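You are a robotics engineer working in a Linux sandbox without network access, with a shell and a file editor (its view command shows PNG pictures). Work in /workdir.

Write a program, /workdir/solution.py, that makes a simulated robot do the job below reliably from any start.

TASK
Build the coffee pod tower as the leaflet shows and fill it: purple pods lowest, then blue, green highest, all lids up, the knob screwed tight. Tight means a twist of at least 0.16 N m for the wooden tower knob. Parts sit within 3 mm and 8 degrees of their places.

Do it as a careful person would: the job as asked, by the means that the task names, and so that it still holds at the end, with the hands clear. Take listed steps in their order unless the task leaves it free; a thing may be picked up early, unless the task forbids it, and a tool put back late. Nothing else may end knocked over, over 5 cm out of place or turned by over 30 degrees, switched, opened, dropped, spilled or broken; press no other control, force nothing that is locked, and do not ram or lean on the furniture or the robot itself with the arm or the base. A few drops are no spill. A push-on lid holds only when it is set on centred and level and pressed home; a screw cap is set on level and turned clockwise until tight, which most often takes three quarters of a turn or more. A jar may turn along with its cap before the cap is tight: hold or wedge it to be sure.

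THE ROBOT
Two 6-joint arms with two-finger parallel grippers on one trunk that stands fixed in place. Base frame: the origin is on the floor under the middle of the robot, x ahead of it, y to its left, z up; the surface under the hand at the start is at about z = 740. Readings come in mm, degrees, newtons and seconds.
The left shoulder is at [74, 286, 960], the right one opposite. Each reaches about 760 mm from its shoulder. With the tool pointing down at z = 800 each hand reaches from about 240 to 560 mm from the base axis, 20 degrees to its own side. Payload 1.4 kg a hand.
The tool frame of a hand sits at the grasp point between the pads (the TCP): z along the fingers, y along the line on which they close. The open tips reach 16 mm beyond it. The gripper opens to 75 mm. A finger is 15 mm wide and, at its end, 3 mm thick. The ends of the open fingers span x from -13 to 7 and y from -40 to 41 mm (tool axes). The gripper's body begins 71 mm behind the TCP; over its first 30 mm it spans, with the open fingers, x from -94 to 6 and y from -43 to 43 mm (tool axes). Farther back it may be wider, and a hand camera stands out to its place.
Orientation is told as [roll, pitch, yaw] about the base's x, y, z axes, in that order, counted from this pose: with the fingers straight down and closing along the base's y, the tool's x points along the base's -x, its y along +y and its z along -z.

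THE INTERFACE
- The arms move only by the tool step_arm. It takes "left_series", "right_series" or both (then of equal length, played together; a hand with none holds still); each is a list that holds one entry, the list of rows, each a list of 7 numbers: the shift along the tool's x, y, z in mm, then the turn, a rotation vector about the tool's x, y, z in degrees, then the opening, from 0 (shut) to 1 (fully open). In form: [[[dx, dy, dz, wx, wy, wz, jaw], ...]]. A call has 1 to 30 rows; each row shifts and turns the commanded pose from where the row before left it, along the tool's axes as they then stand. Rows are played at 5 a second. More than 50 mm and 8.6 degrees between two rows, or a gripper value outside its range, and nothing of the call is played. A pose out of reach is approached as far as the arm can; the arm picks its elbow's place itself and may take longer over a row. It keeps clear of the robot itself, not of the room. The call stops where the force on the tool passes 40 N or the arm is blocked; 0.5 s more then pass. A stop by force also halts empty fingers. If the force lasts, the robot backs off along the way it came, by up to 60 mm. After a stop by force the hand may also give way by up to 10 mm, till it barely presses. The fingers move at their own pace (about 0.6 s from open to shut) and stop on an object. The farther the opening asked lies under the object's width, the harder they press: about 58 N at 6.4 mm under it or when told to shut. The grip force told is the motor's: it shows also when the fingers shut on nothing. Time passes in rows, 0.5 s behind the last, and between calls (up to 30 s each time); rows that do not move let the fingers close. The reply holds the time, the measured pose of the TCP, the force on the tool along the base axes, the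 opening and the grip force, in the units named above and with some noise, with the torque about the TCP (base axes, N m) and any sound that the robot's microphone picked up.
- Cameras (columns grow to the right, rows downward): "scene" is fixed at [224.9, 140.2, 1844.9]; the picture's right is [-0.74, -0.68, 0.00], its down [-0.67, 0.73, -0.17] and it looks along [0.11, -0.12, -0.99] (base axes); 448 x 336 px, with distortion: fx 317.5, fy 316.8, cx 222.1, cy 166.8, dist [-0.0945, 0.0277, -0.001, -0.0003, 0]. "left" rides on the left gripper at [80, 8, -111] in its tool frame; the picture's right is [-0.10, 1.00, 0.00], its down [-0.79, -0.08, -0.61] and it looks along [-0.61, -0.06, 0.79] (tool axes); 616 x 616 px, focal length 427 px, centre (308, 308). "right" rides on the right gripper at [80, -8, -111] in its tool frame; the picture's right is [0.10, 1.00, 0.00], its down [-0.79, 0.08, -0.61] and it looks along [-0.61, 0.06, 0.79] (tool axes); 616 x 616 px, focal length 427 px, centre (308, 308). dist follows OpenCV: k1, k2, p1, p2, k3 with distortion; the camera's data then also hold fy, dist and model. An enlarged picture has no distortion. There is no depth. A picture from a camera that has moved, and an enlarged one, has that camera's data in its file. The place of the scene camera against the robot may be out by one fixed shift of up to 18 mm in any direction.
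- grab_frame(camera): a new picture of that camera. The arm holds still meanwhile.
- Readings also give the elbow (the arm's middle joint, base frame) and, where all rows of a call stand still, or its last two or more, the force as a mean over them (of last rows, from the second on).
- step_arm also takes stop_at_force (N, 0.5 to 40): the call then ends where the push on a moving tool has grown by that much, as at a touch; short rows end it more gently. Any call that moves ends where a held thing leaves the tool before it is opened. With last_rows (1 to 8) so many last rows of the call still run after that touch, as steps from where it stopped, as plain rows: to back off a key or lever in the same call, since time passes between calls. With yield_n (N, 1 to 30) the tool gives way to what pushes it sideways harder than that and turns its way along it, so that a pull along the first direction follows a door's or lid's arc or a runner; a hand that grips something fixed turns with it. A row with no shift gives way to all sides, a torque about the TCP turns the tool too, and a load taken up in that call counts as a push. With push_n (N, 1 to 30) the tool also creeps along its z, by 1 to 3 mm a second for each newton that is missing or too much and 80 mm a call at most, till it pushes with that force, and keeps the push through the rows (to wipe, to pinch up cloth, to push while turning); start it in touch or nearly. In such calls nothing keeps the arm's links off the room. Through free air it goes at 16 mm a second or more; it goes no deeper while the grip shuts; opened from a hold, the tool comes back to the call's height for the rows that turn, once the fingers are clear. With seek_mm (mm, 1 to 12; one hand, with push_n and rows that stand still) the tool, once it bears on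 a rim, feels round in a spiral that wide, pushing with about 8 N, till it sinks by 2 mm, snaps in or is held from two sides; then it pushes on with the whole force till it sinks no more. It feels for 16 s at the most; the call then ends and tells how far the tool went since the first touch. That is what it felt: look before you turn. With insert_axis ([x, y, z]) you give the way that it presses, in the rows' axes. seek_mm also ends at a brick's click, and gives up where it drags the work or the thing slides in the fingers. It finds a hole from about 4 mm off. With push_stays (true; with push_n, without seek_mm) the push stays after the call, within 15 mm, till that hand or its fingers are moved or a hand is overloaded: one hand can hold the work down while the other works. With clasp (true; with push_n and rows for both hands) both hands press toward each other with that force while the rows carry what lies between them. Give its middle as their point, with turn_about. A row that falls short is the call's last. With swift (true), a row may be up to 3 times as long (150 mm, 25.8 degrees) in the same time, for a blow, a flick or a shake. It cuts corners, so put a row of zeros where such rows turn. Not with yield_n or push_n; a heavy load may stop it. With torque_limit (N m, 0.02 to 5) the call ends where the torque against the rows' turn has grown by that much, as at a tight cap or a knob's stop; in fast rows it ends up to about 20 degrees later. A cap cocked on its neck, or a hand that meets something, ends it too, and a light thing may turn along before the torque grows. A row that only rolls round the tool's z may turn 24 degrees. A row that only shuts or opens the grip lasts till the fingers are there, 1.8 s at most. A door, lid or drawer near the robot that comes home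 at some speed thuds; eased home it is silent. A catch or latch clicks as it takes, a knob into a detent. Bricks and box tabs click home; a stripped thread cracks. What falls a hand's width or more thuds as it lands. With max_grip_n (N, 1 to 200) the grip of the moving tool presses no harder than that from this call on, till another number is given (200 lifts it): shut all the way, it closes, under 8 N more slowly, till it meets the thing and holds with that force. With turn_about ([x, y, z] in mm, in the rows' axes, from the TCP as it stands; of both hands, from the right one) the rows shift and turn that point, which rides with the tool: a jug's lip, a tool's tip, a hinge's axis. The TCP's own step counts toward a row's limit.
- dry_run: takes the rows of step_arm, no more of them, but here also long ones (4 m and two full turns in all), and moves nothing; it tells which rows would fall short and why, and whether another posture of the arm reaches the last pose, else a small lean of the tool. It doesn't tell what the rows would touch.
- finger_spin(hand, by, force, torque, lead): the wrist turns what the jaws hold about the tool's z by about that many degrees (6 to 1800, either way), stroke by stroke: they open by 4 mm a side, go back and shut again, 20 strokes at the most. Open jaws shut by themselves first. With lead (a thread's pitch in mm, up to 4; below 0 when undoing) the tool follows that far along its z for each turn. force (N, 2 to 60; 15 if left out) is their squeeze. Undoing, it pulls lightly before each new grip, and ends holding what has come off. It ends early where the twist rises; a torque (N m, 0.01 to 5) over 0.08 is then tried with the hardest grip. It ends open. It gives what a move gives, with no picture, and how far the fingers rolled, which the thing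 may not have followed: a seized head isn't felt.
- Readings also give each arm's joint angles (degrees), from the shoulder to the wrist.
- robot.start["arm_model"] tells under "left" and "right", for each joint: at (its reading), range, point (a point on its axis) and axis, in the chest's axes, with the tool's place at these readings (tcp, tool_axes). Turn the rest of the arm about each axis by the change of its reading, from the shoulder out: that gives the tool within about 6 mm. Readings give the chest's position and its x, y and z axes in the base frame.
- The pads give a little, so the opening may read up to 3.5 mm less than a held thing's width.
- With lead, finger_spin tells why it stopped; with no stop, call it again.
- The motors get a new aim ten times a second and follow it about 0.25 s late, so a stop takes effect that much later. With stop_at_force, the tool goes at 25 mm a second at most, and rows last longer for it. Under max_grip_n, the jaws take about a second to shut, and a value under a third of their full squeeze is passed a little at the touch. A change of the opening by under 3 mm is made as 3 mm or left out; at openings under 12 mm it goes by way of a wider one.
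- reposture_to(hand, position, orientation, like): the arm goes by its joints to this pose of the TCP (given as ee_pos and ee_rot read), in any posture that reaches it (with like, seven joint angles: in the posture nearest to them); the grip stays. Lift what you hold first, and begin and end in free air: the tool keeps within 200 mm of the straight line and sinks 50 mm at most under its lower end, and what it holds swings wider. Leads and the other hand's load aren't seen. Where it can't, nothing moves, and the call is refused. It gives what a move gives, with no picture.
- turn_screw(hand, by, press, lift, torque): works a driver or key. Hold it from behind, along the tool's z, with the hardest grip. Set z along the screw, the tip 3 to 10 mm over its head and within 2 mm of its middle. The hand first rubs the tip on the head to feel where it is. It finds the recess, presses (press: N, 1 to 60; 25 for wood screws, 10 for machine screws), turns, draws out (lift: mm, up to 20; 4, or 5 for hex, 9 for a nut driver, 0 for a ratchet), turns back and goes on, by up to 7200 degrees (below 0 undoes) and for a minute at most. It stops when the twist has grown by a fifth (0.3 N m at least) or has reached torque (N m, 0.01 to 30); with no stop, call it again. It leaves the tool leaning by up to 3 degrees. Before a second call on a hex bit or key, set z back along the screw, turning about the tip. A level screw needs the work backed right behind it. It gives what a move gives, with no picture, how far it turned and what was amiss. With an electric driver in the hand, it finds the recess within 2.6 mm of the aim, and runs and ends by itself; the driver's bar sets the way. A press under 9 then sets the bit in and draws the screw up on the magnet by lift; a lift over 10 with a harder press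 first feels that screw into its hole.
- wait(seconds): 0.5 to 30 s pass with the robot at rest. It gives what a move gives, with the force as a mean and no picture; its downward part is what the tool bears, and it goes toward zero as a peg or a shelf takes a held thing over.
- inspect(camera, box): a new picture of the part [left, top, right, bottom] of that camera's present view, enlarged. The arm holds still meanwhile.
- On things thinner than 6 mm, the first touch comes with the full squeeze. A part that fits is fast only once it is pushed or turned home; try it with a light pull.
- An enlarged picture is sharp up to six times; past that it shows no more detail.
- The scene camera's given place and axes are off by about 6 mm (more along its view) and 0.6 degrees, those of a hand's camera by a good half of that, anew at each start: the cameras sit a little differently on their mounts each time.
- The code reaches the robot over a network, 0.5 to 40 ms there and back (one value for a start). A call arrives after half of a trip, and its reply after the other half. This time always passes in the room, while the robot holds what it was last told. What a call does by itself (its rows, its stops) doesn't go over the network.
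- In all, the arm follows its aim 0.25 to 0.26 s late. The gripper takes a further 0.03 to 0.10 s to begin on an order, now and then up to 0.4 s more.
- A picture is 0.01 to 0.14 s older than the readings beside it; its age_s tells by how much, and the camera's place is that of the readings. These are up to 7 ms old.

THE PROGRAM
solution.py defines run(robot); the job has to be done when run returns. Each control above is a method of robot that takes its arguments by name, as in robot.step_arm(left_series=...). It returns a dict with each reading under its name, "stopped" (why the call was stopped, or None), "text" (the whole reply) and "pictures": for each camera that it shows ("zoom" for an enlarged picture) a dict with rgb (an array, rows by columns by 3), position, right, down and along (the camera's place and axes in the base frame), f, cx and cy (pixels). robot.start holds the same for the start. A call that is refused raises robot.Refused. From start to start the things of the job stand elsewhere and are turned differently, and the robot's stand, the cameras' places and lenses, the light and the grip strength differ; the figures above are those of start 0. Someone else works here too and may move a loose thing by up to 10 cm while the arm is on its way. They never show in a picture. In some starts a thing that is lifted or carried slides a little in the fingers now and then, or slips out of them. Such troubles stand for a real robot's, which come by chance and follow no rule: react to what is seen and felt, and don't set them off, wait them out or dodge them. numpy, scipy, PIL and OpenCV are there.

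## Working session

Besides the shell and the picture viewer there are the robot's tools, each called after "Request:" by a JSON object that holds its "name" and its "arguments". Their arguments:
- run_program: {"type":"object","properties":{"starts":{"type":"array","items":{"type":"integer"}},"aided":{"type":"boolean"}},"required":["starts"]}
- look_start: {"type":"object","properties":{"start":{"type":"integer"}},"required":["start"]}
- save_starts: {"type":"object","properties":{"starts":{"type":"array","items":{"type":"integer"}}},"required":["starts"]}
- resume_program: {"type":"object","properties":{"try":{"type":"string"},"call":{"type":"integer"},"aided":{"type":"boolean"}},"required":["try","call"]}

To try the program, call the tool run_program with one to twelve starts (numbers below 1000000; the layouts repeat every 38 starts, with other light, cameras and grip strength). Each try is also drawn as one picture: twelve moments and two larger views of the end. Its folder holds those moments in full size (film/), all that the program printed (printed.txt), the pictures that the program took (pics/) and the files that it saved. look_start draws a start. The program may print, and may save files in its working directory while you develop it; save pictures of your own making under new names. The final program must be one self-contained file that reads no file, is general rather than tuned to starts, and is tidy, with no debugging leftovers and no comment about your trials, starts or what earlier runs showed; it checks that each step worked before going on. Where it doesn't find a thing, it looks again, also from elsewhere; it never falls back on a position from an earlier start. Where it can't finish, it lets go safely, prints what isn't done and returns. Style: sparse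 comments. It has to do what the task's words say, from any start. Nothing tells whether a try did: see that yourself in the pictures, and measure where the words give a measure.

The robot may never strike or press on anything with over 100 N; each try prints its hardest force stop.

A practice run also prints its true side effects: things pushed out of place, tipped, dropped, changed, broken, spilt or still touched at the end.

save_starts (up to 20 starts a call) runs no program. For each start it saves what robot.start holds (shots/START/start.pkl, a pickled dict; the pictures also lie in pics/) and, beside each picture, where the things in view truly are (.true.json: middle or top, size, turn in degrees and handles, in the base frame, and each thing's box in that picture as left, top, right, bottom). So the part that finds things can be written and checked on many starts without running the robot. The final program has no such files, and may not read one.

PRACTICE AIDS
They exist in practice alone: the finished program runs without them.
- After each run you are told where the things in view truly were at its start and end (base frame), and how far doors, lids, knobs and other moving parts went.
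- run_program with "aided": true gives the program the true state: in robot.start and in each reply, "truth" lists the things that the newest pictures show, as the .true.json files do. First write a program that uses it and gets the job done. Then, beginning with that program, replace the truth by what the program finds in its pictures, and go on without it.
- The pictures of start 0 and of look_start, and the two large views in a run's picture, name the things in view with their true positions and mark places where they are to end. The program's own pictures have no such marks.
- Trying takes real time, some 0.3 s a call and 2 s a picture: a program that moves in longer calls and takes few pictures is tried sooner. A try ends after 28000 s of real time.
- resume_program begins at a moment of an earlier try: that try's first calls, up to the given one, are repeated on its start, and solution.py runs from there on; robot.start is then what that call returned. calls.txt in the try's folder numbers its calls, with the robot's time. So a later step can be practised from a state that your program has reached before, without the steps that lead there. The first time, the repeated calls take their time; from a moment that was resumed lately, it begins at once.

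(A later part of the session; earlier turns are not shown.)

View /workdir/runs/033_start18/film.png

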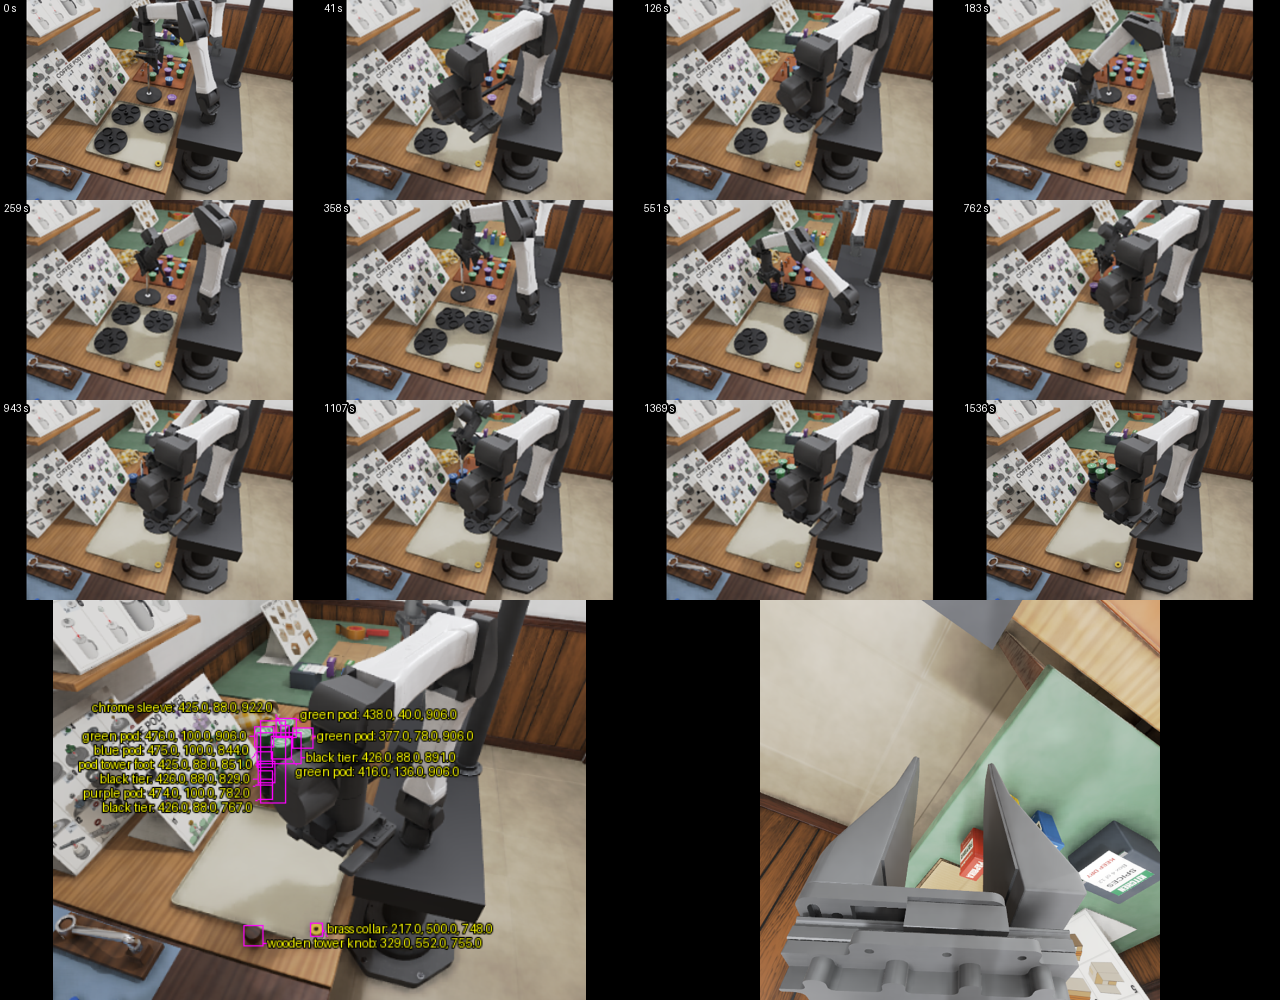

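```bash
cd /workdir && wc -l src/*.py && cat src/f_job.py
```

```text
    99 src/a_kin.py
   173 src/b_arm.py
   259 src/c_plan.py
     1 src/cal.py
   413 src/d_see.py
   114 src/dbg.py
    37 src/dev.py
    24 src/e1.py
    24 src/e10.py
    25 src/e11.py
    11 src/e12.py
    24 src/e2.py
    51 src/e3.py
    51 src/e3b.py
    24 src/e4.py
    14 src/e5.py
    37 src/e6.py
    33 src/e7.py
    34 src/e8.py
    45 src/e9.py
   221 src/e_map.py
   881 src/f_job.py
     4 src/state.py
  2599 total


# How a part is held: the height on it, the tool's point there, opening, force, the part's width and the tool's tilts.
Grasp = namedtuple('Grasp', 'height point opening force width tilts')
GRASP = {
    'pod': Grasp(43, (-2, 0, 0), 64, 12, 49.6, (0, -10, -20, -30, -40, -46, -52)),
    'sleeve': Grasp(33, (0, 0, 5), 36, 15, 19.1, (-20, -30, -40, -46, -52)),
    'washer': Grasp(2.5, (1.5, 0, 13), 44, 15, 24.8, (0, -10, -20, -30, -40)),
    'knob': Grasp(21, (1, 0, 4), 54, 30, 33.8, (0, -10, -20, -30, -40, -46)),
    'tier': Grasp(3, (7, 0, 16), 56, 200, 44.2, (-40,)),
}
# A fallen part is taken across its axis with a tilt that leaves room to swing it up.
SWINGS = (30, 25, 15, 0, -15, -30, -40, -45)
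ACROSS = {
    'pod': [Grasp(43, (1, 0, 8), 64, 12, 49.6, SWINGS)],
    'sleeve': [Grasp(height, (2, 0, 10), 36, 15, 19.1, SWINGS) for height in (9, 31)],
    'washer': [Grasp(4, (1.5, 0, 13), 44, 15, 24.8, SWINGS)],
    'knob': [Grasp(18, (1, 0, 8), 54, 30, 33.8, SWINGS)],
}
LID_DOWN = Grasp(25, (1, 0, 8), 64, 8, 39.5, SWINGS)
Plan = namedtuple('Plan', 'cost arm thing grasp stance')
YAWS = np.arange(-180, 180, 10.)
HOVER, SITE, TIGHT, PATIENCE = 50., 410., .33, 45
# Bearing, radius, twist and tilt of the first pictures, all taken from above the post.
SURVEY = [(-25, 280, 0, 0), (-52, 290, -12, 0), (-48, 400, 25, -18), (-15, 400, -25, -18), (-25, 220, 35, 5),
          (5, 280, 0, 0), (15, 400, 20, -18), (35, 300, -40, 0), (15, 220, 10, 5), (58, 250, 0, 2)]
# Outward and sideways shifts by which a part feels for its hole.
FEEL = [(0, 0), (-2.5, 0), (2.5, 0), (0, 2.2), (0, -2.2), (-4.5, 0)]
# Outward shifts, sideways shifts and twists that ease a part over the post's taper, and tips that free it where it jams.
NUDGES = [(-1.7, 0, 0), (1.7, 0, 0), (0, 0, 4), (0, 0, -4), (0, 1.4, 0), (0, -1.4, 0)]
TIPS = [(0, 0, 0), (2, 0, 0), (0, 2, 0), (-2, 0, 0), (0, -2, 0)]
# How a load may have sunk, tipped and turned in the fingers.
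SLIPS = [(0, 0, 0), (0, 0, 2.5), (0, 0, -2.5), (4, 0, 0), (0, 6, 0), (0, -6, 0), (8, 0, 0), (0, 13, 0), (0, -13, 0), (4, 8, 0), (4, -8, 0), (13, 0, 0)]
# How far a seated part may seem to be aside, too high and tipped.
SEATED = {'pod': (4, 4, 7), 'sleeve': (8, 8, 7), 'washer': (7, 6, 7), 'knob': (7, 13, 10), 'tier': (0, 0, 0)}
# How far a fit may shift and turn a part that has been put in.
PLACED = {'pod': (3, 3, 2, 3, 3, .01), 'sleeve': (2, 2, 2, .5, .5, .01), 'washer': (2, 2, 2, .5, .5, .01),
          'knob': (2, 2, 5, 3, 3, .01), 'tier': (4, 4, 2, .3, .3, 3)}
ANGLES = [(-105, 0), (-60, 0), (-45, -30), (0, -40), (45, -30), (0, 20), (60, 0), (105, 0)]


def grips(thing):
    """Grasps with sets of stances from which the thing can be taken; within a set it comes to sit alike in the hand."""
    grasp, axis = GRASP[thing.kind], thing.R[:, 2]
    if thing.kind == 'tier':
        rings = seats(thing, grasp.height)
        yaws = bearing(thing.p - rings) + np.arange(-45, 46, 15)[:, None]
        return [(grasp, stances(rings + 2.5 * heading(yaw), grasp.point, yaw, tilt)) for yaw in yaws for tilt in grasp.tilts]
    ways = [(grasp, YAWS)]
    if thing.fallen():
        grasps = [LID_DOWN] if thing.kind == 'pod' and thing.lean() > 135 else ACROSS[thing.kind]
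        sides = bearing(axis) + np.arange(-90, 270, 10).reshape(2, -1)
        ways = [(grasp, yaws[np.abs(heading(yaws + 90) @ axis) < .1]) for grasp in grasps for yaws in sides]
        if abs(axis[2]) < .3:
            by_ends = Grasp(thing.height / 2, (1, 0, 8), thing.height + 18, 10, thing.height - 1, (0, -20))
            ways.append((by_ends, bearing(axis) + np.array([90, -90])))
    return [(grasp, stances(thing.point(grasp.height), grasp.point, yaws, tilt)) for grasp, yaws in ways for tilt in grasp.tilts]


def regrip(thing, stance):
    """The stance that matches the planned one, now that the thing's place is known better."""
    options = np.concatenate([options for _, options in grips(thing)])
    misses = norm(options[:, :3] - stance[:3], axis=1) + np.abs(wrap(options[:, 3:] - stance[3:])) @ [.5, 10]
    if misses.min() > 10:
        raise Trouble(f'the {thing} has been moved')
    return options[misses.argmin()]


def landings(load, target):
    """Stances that bring the load to the target."""
    tilt = deg(np.arctan2(load.R[0, 2], -load.R[2, 2]))
    if load.kind == 'tier':
        return stances(target.p, load.p, bearing(target.R[:, 0]) - bearing(aim(0, tilt) @ load.R[:, 0]) + np.arange(0, 360, 90), tilt)
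    return stances(target.p, load.p, YAWS, tilt)


def crossing(lines):
    """The shift of the post that several views bear out together, leaning toward the last one."""
    across, scores = map(np.array, zip(*lines))
    shifts = np.mgrid[-12:12.1:.5, -12:12.1:.5].reshape(2, -1).T
    near = scores * (np.abs((shifts @ across.T[:2])[..., None] - ASIDE) < 1.2)
    near = near[np.argmax(np.log(near.max(2) + .1).sum(1) - norm(shifts, axis=1) / 30)]
    if near.max(1).min() < 1.5 or np.median(near.max(1) / scores.max(1)) < .9:
        raise Trouble('the post is not where it was')
    offsets = ASIDE[near.argmax(1)]
    shift = np.linalg.solve(across.T @ across + .005 * np.eye(3), across.T @ offsets)
    return shift + .6 * across[-1] * (offsets[-1] - across[-1] @ shift)


class Job:
    def __init__(self, robot):
        self.robot = robot
        self.arms = self.left, self.right = [Planner(robot, name) for name in ('left', 'right')]
        # A part that has been let go, dropped or missed is unseen till a picture shows it again.
        self.loose, self.tower, self.unseen, self.ghosts = [], [], [], []
        self.ground = self.site = None
        self.out = list(self.arms)
        self.doubt = self.tight = False
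        self.patience = PATIENCE
        self.rng = np.random.default_rng(0)

    # What is known

    def foot(self):
        return next((thing for thing in self.tower + self.loose if thing.kind == 'foot'), None)

    def solids(self, but=None):
        solids = [solid for thing in self.tower + self.loose + self.unseen if thing is not but for solid in thing.solids()]
        return solids if self.foot() else solids + [(*AREA.mean(0), 900, TIP - 4)]

    def missing(self):
        return Counter(PARTS) - Counter(str(thing) for thing in self.tower + self.loose + [arm.load for arm in self.arms])

    def due(self):
        """The parts that the tower still lacks, in their order."""
        parts = list(PARTS)
        for thing in self.tower:
            parts.remove(str(thing))
        return parts

    def top(self):
        """The highest tier, or the foot, with what stands on it."""
        return self.tower[max(k for k, thing in enumerate(self.tower) if thing.kind in ('foot', 'tier')):]

    def threaded(self, thing):
        return bool(self.tower) and apart(thing.p, self.tower[0].p) < 12

    def places(self, name):
        """Where the next part of this name belongs."""
        top, foot, (colour, _, kind) = self.top(), self.tower[0], name.rpartition(' ')
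        if colour:
            return [Thing(kind, p, colour=colour) for p in seats(top[0], DISC) if all(apart(p, thing.p) > 20 for thing in top)]
        below = [thing for thing in top if thing.kind != 'pod'][-1]
        return [Thing(kind, at(foot.p, below.p[2] + (16 if below is foot else below.height)), foot.R)]

    def level(self, points):
        """Height of the highest thing under each point."""
        z = self.ground.level(points)
        for x, y, r, top in [solid for thing in self.tower + self.loose for solid in thing.solids()]:
            z = np.maximum(z, top * (r > 12) * (apart(points, [x, y]) < r))
        return z

    def floor(self):
        """Points on which a dropped thing may have come to lie."""
        points = self.ground.points.reshape(-1, 3)
        points = points[(points[:, 0] > self.ground.front - 45) & (points[:, 0] < self.ground.back + 60)]
        points[:, 2] = self.level(points)
        return points

    def hinders(self, p, thing):
        """Whether the thing at p would be in the way of the foot or of the work at the tower."""
        foot = self.foot()
        way = np.linspace(foot.p, foot.p if self.tower else self.site, 15)
        return apart(p[..., None, :], way).min(-1) < foot.radius + thing.radius + (26 if thing.height > 30 else 6)

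    # Moving and looking

    def park(self, arm):
        arm.travel(arm.unpolar([65 * arm.side, 200, 1010, 0, 0]), self.solids())
        self.out.remove(arm)

    def move(self, arm, stance):
        for other in [other for other in self.out if other is not arm]:
            self.park(other)
        self.out = [arm]
        arm.travel(stance, self.solids())

    def look(self, arm, p=None, *wishes):
        """A picture from where the arm is, or of the point p."""
        if p is not None:
            self.move(arm, arm.viewpoint(p, self.solids(), *wishes))
        arm.play([], rest=1)
        held = [arm.load.set_in(*arm.tool())] if arm.load else []
        return View(arm, self.robot.grab_frame(camera=arm.name)['pictures'][arm.name], self.tower + self.loose + held)

    def nearest(self, p):
        return min(self.arms, key=lambda arm: apart(p, arm.base))

    def explore(self):
        survey = Survey(self.arms)
        for arm in self.arms:
            arm.anchor()
        for arm in self.arms:
            for angle, radius, twist, tilt in SURVEY:
                with suppress(Trouble):
                    self.move(arm, arm.unpolar([angle * arm.side, radius, 1000, twist * arm.side, tilt]))
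                    survey.add(self.look(arm))
        survey.calibrate()
        survey.review()
        survey.calibrate()
        self.loose = survey.things()
        self.search(PARTS[:3])
        self.ground = Ground(survey.views, self.loose)
        Planner.rear = self.ground.back + 25
        for arm in self.arms[::-1]:
            things = sorted((thing for thing in self.loose if thing.kind in ('pod', 'tier')), key=lambda thing: abs(apart(thing.p, arm.base) - 340))
            for thing, angles in zip(cycle(things[:2]), ANGLES):
                with suppress(Trouble):
                    view = self.look(arm, thing.point(20), *angles, 210)
                    survey.add(view)
                    self.refresh(view)
        survey.calibrate()
        self.loose = survey.things(self.ground.back + 40)
        with suppress(Trouble):
            self.search(PARTS)
        self.search(PARTS[:1])

    def fresh(self, view, name, but=None, **where):
        """Things of this name in the view that aren't on the map."""
        found = [thing for thing in view.find(name.split()[-1], **where) if str(thing) == name]
        return [thing for thing in found if not any(thing.same(other) for other in self.tower + self.loose if other is not but)
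                and (not self.ground or thing.p[0] < self.ground.back + 40)]

    def refresh(self, view, wanted=None):
        """Follows up the loose things in view that have been moved, and the wanted one to the millimetre."""
        for thing in list(self.loose):
            fitted, seen, share = view.follow(thing, LEANING if thing.lean() > 4 else CLOSE[thing.kind])
            if seen > .3 and share > (.42 if thing.fallen() else .5):
                if thing is wanted:
                    thing.take_pose(fitted)
            elif seen > .5 or thing is wanted:
                view.things.remove(thing)
                found = self.fresh(view, str(thing), thing, near=thing.p, within=130)
                if found:
                    thing.take_pose(min(found, key=lambda other: apart(other.p, thing.p)))
                    thing.take_pose(view.follow(thing, CLOSE[thing.kind])[0])
                elif thing is wanted:
                    self.lose(thing)
                    raise Trouble(f'the {thing} is not where it was')
                view.things.append(thing)

    def lose(self, thing):
        self.loose.remove(thing)
        self.unseen.append(thing)

    def sweep(self, first=()):
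        """Views of these places and then of the whole table; missing parts that stand upright in them are mapped."""
        grid = [np.array([x, y, TABLE]) for k, x in enumerate((330, 530)) for y in np.arange(-400, 700, 175)[::1 - 2 * k]]
        for p in [*first, *(p + [*self.rng.uniform(-50, 50, 2), 0] for p in 2 * grid)]:
            try:
                view = self.look(self.nearest(p), p, self.rng.uniform(-45, 45), 0, 270)
            except Trouble:
                continue
            self.refresh(view)
            for name, count in self.missing().items():
                self.loose += self.fresh(view, name)[:count]
            yield view

    def search(self, names):
        views = self.sweep()
        while lacking := Counter(names) - Counter(map(str, self.loose)):
            if not next(views, None):
                raise Trouble(f'no {next(iter(lacking))} is to be found')

    def examine(self, guess):
        """The thing as it shows from two sides, if it's there."""
        p, floor = guess.middle(), self.floor()
        views = [self.look(self.nearest(p), p, twist, -20) for twist in (50, -50)]
        found = [view.tumbled(guess, floor[apart(floor, p) < 22]) for view in views]
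        if sum(guesses[0][1] for guesses in found if guesses) < .95:
            return None
        best, least = None, .55
        for thing, _ in found[0] + found[1]:
            for start in [thing] + [thing.flipped()] * (thing.kind in ('pod', 'knob')):
                fitted, = views[0].fit([start], TUMBLED, (11, 7, 4, 3, 2), views[1:])
                share = np.mean([view.follow(fitted, (1.5, 1.5, 1.5, .5, .5, .5), [(4, 3, 2)])[2] for view in views])
                if share > least and not any(map(fitted.same, self.tower + self.loose)):
                    best, least = fitted, share
        return best.flipped() if best and best.kind in ('sleeve', 'washer') and best.lean() > 90 else best

    def hunt(self, lost):
        """Looks for a part that may lie anyhow, first round the place where it was lost."""
        count, guesses, tried = self.missing()[str(lost)], [], list(self.ghosts)
        around = lost.p + np.concatenate([[0 * UP], 60 * heading(np.arange(0, 360, 120)), 170 * heading(np.arange(30, 360, 60))])
        for k, view in enumerate(self.sweep(np.c_[around[:, :2], self.level(around)])):
            if self.missing()[str(lost)] < count:
                return
            guesses = [(guess, score) for guess, score in guesses + view.tumbled(lost, self.floor())
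                       if score > .4 and all(apart(guess.middle(), p) > 15 for p in tried)]
< truncated lines 305-571 >
...            arm.go(p + rise * UP, R)
                arm.sink(p - .5 * UP, R)
            self.keeps(arm)
            arm.load = None
            (self.unseen if in_tower else self.loose).append(target)
            arm.grip(GRASP[target.kind].opening)
        finally:
            now, axes = arm.tool(arm.goal)
            arm.go(at(now, p[2] + rise), axes)
            arm.trim(3, True, 3)

    def shelve(self, plan, spot):
        self.take(plan)
        self.put(plan.arm, [spot])

    def lay(self, arm):
        """Lays the load down on a free spot, as upright as the arm can."""
        opening = arm.opening() + 12
        cost, stance = self.resting(arm, arm.load, opening, self.spots(arm.load.set_in(*arm.tool()), [arm], 110))
        if np.isinf(cost):
            raise Trouble(f'the {arm.load} cannot be laid down')
        self.move(arm, lifted(stance, HOVER))
        arm.trim(1.5, True, 3)
        self.keeps(arm)
        arm.sink(*pose(lifted(stance, -1)))
        self.unseen.append(arm.load.set_in(*arm.tool()))
        arm.load = None
        arm.grip(opening)
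        arm.go(*pose(lifted(stance, HOVER)))

    def stand_up(self, thing):
        """Picks a fallen part up to be laid down afresh; where it's hemmed in, moves a neighbour away first."""
        plan = self.plan(thing)
        if plan.arm:
            return self.take(plan)
        near = [other for other in self.loose if other.kind != 'foot' and not other.fallen() and apart(other.p, thing.p) < other.radius + 110]
        self.shelve(*self.relay(sorted(near, key=lambda other: apart(other.p, thing.p))))

    def perch(self, view, target):
        """The part as it shows at or over its place in the tower."""
        shift = 0 if target.kind == 'tier' else self.align(view)
        for dz in np.arange(6 * (target.kind == 'knob'), self.entry(target), 6):
            fitted, seen, share = view.follow(target.moved(target.p + shift + dz * UP), PLACED[target.kind])
            if seen > .3 and share > .55:
                return fitted.moved(fitted.p - shift)

    def confirm(self, target):
        """Whether the part shows at its place; it's then mapped as a part of the tower, or as loose if it sits wrongly."""
        arm, kind, wrong = (self.out or self.arms)[0], target.kind, []
        for wish in [None] * (kind in ('pod', 'washer', 'knob')) + [(0, -10, 220), (45, -10, 220), (-45, -10, 220)]:
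            view = self.look(arm, target.point(target.height), *wish) if wish else self.look(arm)
            if not (fitted := self.perch(view, target)):
                continue
            # A picture tells least about the distance along its line of sight.
            off, sight = fitted.p - target.p, (target.p - view.p) / norm(target.p - view.p)
            sure = off - .6 * (off @ sight) * sight
            if kind == 'tier' and abs(off[2]) < 4:
                self.shift_tower(target, fitted)
                target.p, target.R = at(fitted.p, target.p[2]), turn(2, rad(bearing(fitted.R[:, 0])))
            elif (np.abs([norm(sure[:2]), sure[2], fitted.lean()]) < SEATED[kind]).all():
                target.p = target.p + at(sure, 0) * (kind == 'pod')
            else:
                wrong.append(fitted)
                if len(wrong) < 2:
                    continue
                break
            self.tower.append(target)
            self.doubt |= kind == 'sleeve'
            return True
        if wrong:
            self.loose.append(wrong[-1] if kind == 'pod' else wrong[-1].moved(at(target.p, wrong[-1].p[2])))
            raise Trouble(f'the {target} sits wrongly')
        return False

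    def trace(self, thing):
        """Finds an unseen part: at its place in the tower, or else anywhere."""
        name = str(thing)
        if self.missing()[name]:
            places = self.places(name) if self.tower and name == self.due()[0] else []
            if not any(self.confirm(place) for place in places if apart(place.p, thing.p) < 40):
                if self.doubt:
                    return self.locate()
                self.hunt(thing)
        self.unseen.remove(thing)

    # The foot

    def at_post(self, p, twist=0., back=0., tilt=-40.):
        yaw = bearing(p - self.left.base) + twist
        return np.array([*at(p - back * heading(yaw), TIP - 57), yaw, tilt])

    def reach_post(self, foot):
        arm, planned = self.left, foot.p
        arm.grip(44, 200)
        self.move(arm, self.at_post(foot.p, 0, 70, -25))
        self.refresh(self.look(arm), foot)
        if apart(planned, foot.p) > 8:
            raise Trouble('the foot has been moved')
        arm.go(*pose(self.at_post(foot.p, 0, 30)), 12)
        arm.trim(2, True, 3)
        arm.go(*pose(self.at_post(foot.p)), 12)
        arm.trim(.8)

    def leave_post(self, p):
        self.left.grip(44)
        self.left.go(*pose(self.at_post(p)), 12)
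        self.left.go(*pose(self.at_post(p, 0, 70, -25)), 14)

    def carry_foot(self, foot):
        """Takes the foot by its post and sets it down where both arms can work at it."""
        arm = self.left
        self.reach_post(foot)
        try:
            if not POST - 1.5 < arm.grip(0, 200) < 1.5 * POST:
                raise Trouble('the post is not between the fingers')
            start = pose(self.at_post(foot.p))
            arm.go(start[0] + 35 * UP, start[1], 8)
            arm.trim(4, True, 4)
            for p in np.linspace(foot.p, self.site, int(apart(foot.p, self.site) / 45) + 2)[1:]:
                arm.steer(*arm.tool(arm.goal), .5)
                arm.go(*pose(lifted(self.at_post(p), 35)), 10)
            arm.trim(2, True, 3)
            lag = arm.lag
            for part in np.linspace(.8, 0, 5):
                arm.lag = lag * min(2 * part, 1)
                arm.go(*pose(lifted(self.at_post(self.site), max(70 * part - 35, 0))), 3)
        finally:
            foot.p = at(arm.tool()[0], TABLE)
            self.leave_post(foot.p)

    def feel_post(self, foot):
        """Tells by the post's width in four directions how its faces are turned."""
        arm, yaws, widths = self.left, [], []
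        self.reach_post(foot)
        for twist in (-33, -11, 11, 33):
            arm.go(*pose(self.at_post(foot.p, twist)), 14)
            arm.trim(.8)
            widths.append(arm.grip(0, 15))
            yaws.append(bearing(arm.tool()[1][:, 1]))
            arm.grip(30)
        self.leave_post(foot.p)
        angles = np.arange(0, 90, .25)
        misses = POST * np.abs(heading(np.array(yaws) - angles[:, None])).sum(-1) - widths
        best = misses.std(1).argmin()
        if np.abs(misses[best]).max() > 1.2:
            raise Trouble('the post does not feel square')
        foot.R = turn(2, rad(angles[best]))

    def choose_site(self):
        points = self.ground.points.reshape(-1, 3)
        room = self.ground.room(points)
        good = (self.ground.outside(points) > 0) & (room > 82) & (apart(points, self.left.base) > 300)
        if not good.any():
            raise Trouble('there is no room for the tower')
        self.site = at(points[good][np.argmin(np.abs(points[good, 0] - SITE) - self.ground.rim(points[good]))], TABLE)

    # The steps

    def set_foot(self):
        foot = self.foot()
        self.refresh(self.look(self.left, foot.point(10), 0, -10, 260), foot)
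        strays = [thing for thing in self.loose if thing is not foot and self.hinders(thing.p, thing)]
        if strays:
            self.shelve(*self.relay(strays))
        elif apart(foot.p, self.site) > 14:
            self.carry_foot(foot)
        else:
            self.feel_post(foot)
            self.refresh(self.look(self.left), foot)
            foot.p = self.site = at(foot.p, TABLE)
            self.loose.remove(foot)
            self.tower.append(foot)

    def add(self, name):
        targets = self.places(name)
        things = [thing for thing in self.loose if str(thing) == name]
        if not things:
            return self.hunt(targets[0])
        things = [thing for thing in things if thing.p[2] > TABLE + 12] or things
        plan = min((self.plan(thing, targets) for thing in things), key=lambda plan: plan.cost + apart(plan.thing.p, self.site) / 150)
        if not plan.arm:
            return self.shelve(*self.relay(sorted(things, key=lambda thing: apart(thing.p, self.site)), targets))
        self.take(plan)
        self.put(plan.arm, targets, True)

    def stroke(self, arm, way):
        """Turns the knob along the way, and where it gets stiff, on degree by degree; tells whether it withstood the twist."""
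        with suppress(Trouble):
            arm.play(arm.solve(*pose(way)), torque_limit=.2)
            return False
        p, R = arm.tool(arm.goal)
        for angle in range(1, 21):
            arm.play([arm.solve(p, turn(2, -rad(angle)) @ R)], rest=1)
            if arm.twist() > TIGHT:
                return True
        return False

    def tighten(self):
        """Turns the knob clockwise, stroke by stroke, till it is down and twice withstands the twist."""
        arm, knob = self.left, next(thing for thing in self.tower if thing.kind == 'knob')
        twists = np.linspace(60, -60, 31)
        arcs = np.array([stances(knob.point(23), (1, 0, 0), bearing(knob.p - arm.base) + twists, tilt) for tilt in (-10, -15, -20, -25, -30)])
        reach = np.minimum(arm.reach(lifted(arcs, 12)), arm.reach(lifted(arcs, 32)) + 2) > 4
        k = np.argmax(reach.sum(1))
        arc = arcs[k][reach[k]]
        if len(arc) < 8:
            raise Trouble('the knob is out of reach')
        arm.grip(50, 200)
        self.move(arm, lifted(arc[0], 32))
        height, firm = 7., 0
        for _ in range(40):
            arm.trim(1.2, True, 4)
            view = self.look(arm)
            shift = self.align(view, knob)
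            fitted, _, share = view.follow(knob.moved(knob.p + shift + height * UP), (1, 1, 2, 1, 1, .01), painted=False)
            if share > .5:
                height = np.clip(fitted.p[2] - knob.p[2] - shift[2], 0, 9)
            self.tight = firm >= 2 and height < 3
            if self.tight or firm > 4:
                break
            way = arc + [*shift + (height - 4) * UP, 0, 0]
            arm.sink(*pose(way[0]))
            arm.trim()
            try:
                if abs(arm.grip(0, 200) - GRASP['knob'].width) > 3:
                    self.doubt = True
                    raise Trouble('the knob is not between the fingers')
                firm = firm + 1 if self.stroke(arm, lifted(way[1:], arm.stance()[2] - way[0, 2] - 2)) else 0
            finally:
                arm.grip(50)
            done = np.abs(wrap(way[:, 3] - arm.stance()[3])).argmin()
            arm.play(arm.solve(*pose(lifted(way[:done + 1:2][::-1], 4))))
        arm.go(*pose(lifted(arc[0], 32)))
        self.doubt = True
        if not self.tight:
            self.patience -= PATIENCE / 3
            raise Trouble('the knob does not go down and get tight')

    def locate(self):
        """Finds the tower again where it may have been pushed, and looks whether its top pods are still there."""
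        top = self.top()
        if top[0].kind == 'foot':
            self.loose, self.tower, self.doubt = self.loose + self.tower, [], False
            return
        for wishes in ((0, -10, 240), (40, -10, 290), (-40, -10, 350)):
            view = self.look(self.left, top[0].point(20), *wishes)
            view.things, best, least = [], None, .5
            for p in [top[0].p] + view.spot('disc', top[0].p[2], top[0].p, 130)[:2]:
                for yaw in (0, 10, -10, 20, -20, 30, -30, 40, -40):
                    if least < .7:
                        group = [thing.seen_from(top[0].p, np.eye(3)).set_in(p, turn(2, rad(yaw))) for thing in top]
                        view.things = view.fit(group, (5, 5, .5, .05, .05, 5), (9, 5, 3, 2))
                        seen, share = np.transpose([view.match(thing) for thing in view.things])
                        if seen @ share > least * seen.sum():
                            best, least = view.things, seen @ share / seen.sum()
            if best:
                view.things = best
                self.shift_tower(top[0], best[0])
                for thing, fitted in zip(top, best):
                    _, seen, share = view.follow(fitted, CLOSE[thing.kind])
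                    if thing.kind == 'pod' and seen > .4 and share < .5:
                        self.tower.remove(thing)
                        self.unseen.append(thing)
                return
        raise Trouble('the tower is not to be found')

    def shift_tower(self, part, fitted):
        """Moves the whole tower on the map so that this part of it stands as fitted."""
        p, R = at(part.p, 0), turn(2, rad(wrap(bearing(fitted.R[:, 0]) - bearing(part.R[:, 0]), 90)))
        for thing in self.tower:
            thing.take_pose(thing.seen_from(p, np.eye(3)).set_in(at(fitted.p, 0), R))
        self.site, self.doubt = self.tower[0].p, False

    def step(self):
        loaded = [arm for arm in self.arms if self.holds(arm)]
        fallen = [thing for thing in self.loose if thing.fallen()]
        if loaded:
            self.lay(loaded[0])
        elif self.unseen:
            self.trace(self.unseen[-1])
        elif self.doubt:
            self.locate()
        elif fallen:
            self.stand_up(fallen[0])
        elif not self.tower:
            self.set_foot()
        elif self.due():
            self.add(self.due()[0])
        else:
            self.tighten()

    def build(self):
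        height = 0
        while self.due() or self.doubt or not self.tight:
            if len(self.tower) > height:
                height, self.patience, self.left.shunned, self.right.shunned = len(self.tower), PATIENCE, [], []
            self.patience -= 1
            if self.patience < 0:
                raise Trouble('it gets no further')
            try:
                self.step()
            except (Trouble, self.robot.Refused) as trouble:
                print(f'Trying again: {trouble}')

    def work(self):
        self.explore()
        self.choose_site()
        self.build()

    def let_go(self, arm):
        """Lays the load down, or else lowers it till something bears it."""
        with suppress(Trouble):
            self.lay(arm)
        if self.holds(arm):
            p, R = arm.tool(arm.goal)
            with suppress(Trouble):
                arm.sink(at(p, TABLE), R)
            arm.load = None
            arm.grip(arm.opening() + 12)
            arm.go(p, R)

    def withdraw(self):
        for arm in list(self.out):
            with suppress(Trouble, self.robot.Refused):
                if self.holds(arm):
                    self.let_go(arm)
                self.park(arm)


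def run(robot):
    job = Job(robot)
    try:
        job.work()
    except Exception as reason:
        print(f'Not finished ({reason}). Still to do: {", ".join(job.due() + ["the last look" if job.tight else "tightening the knob"])}')
    job.withdraw()
```

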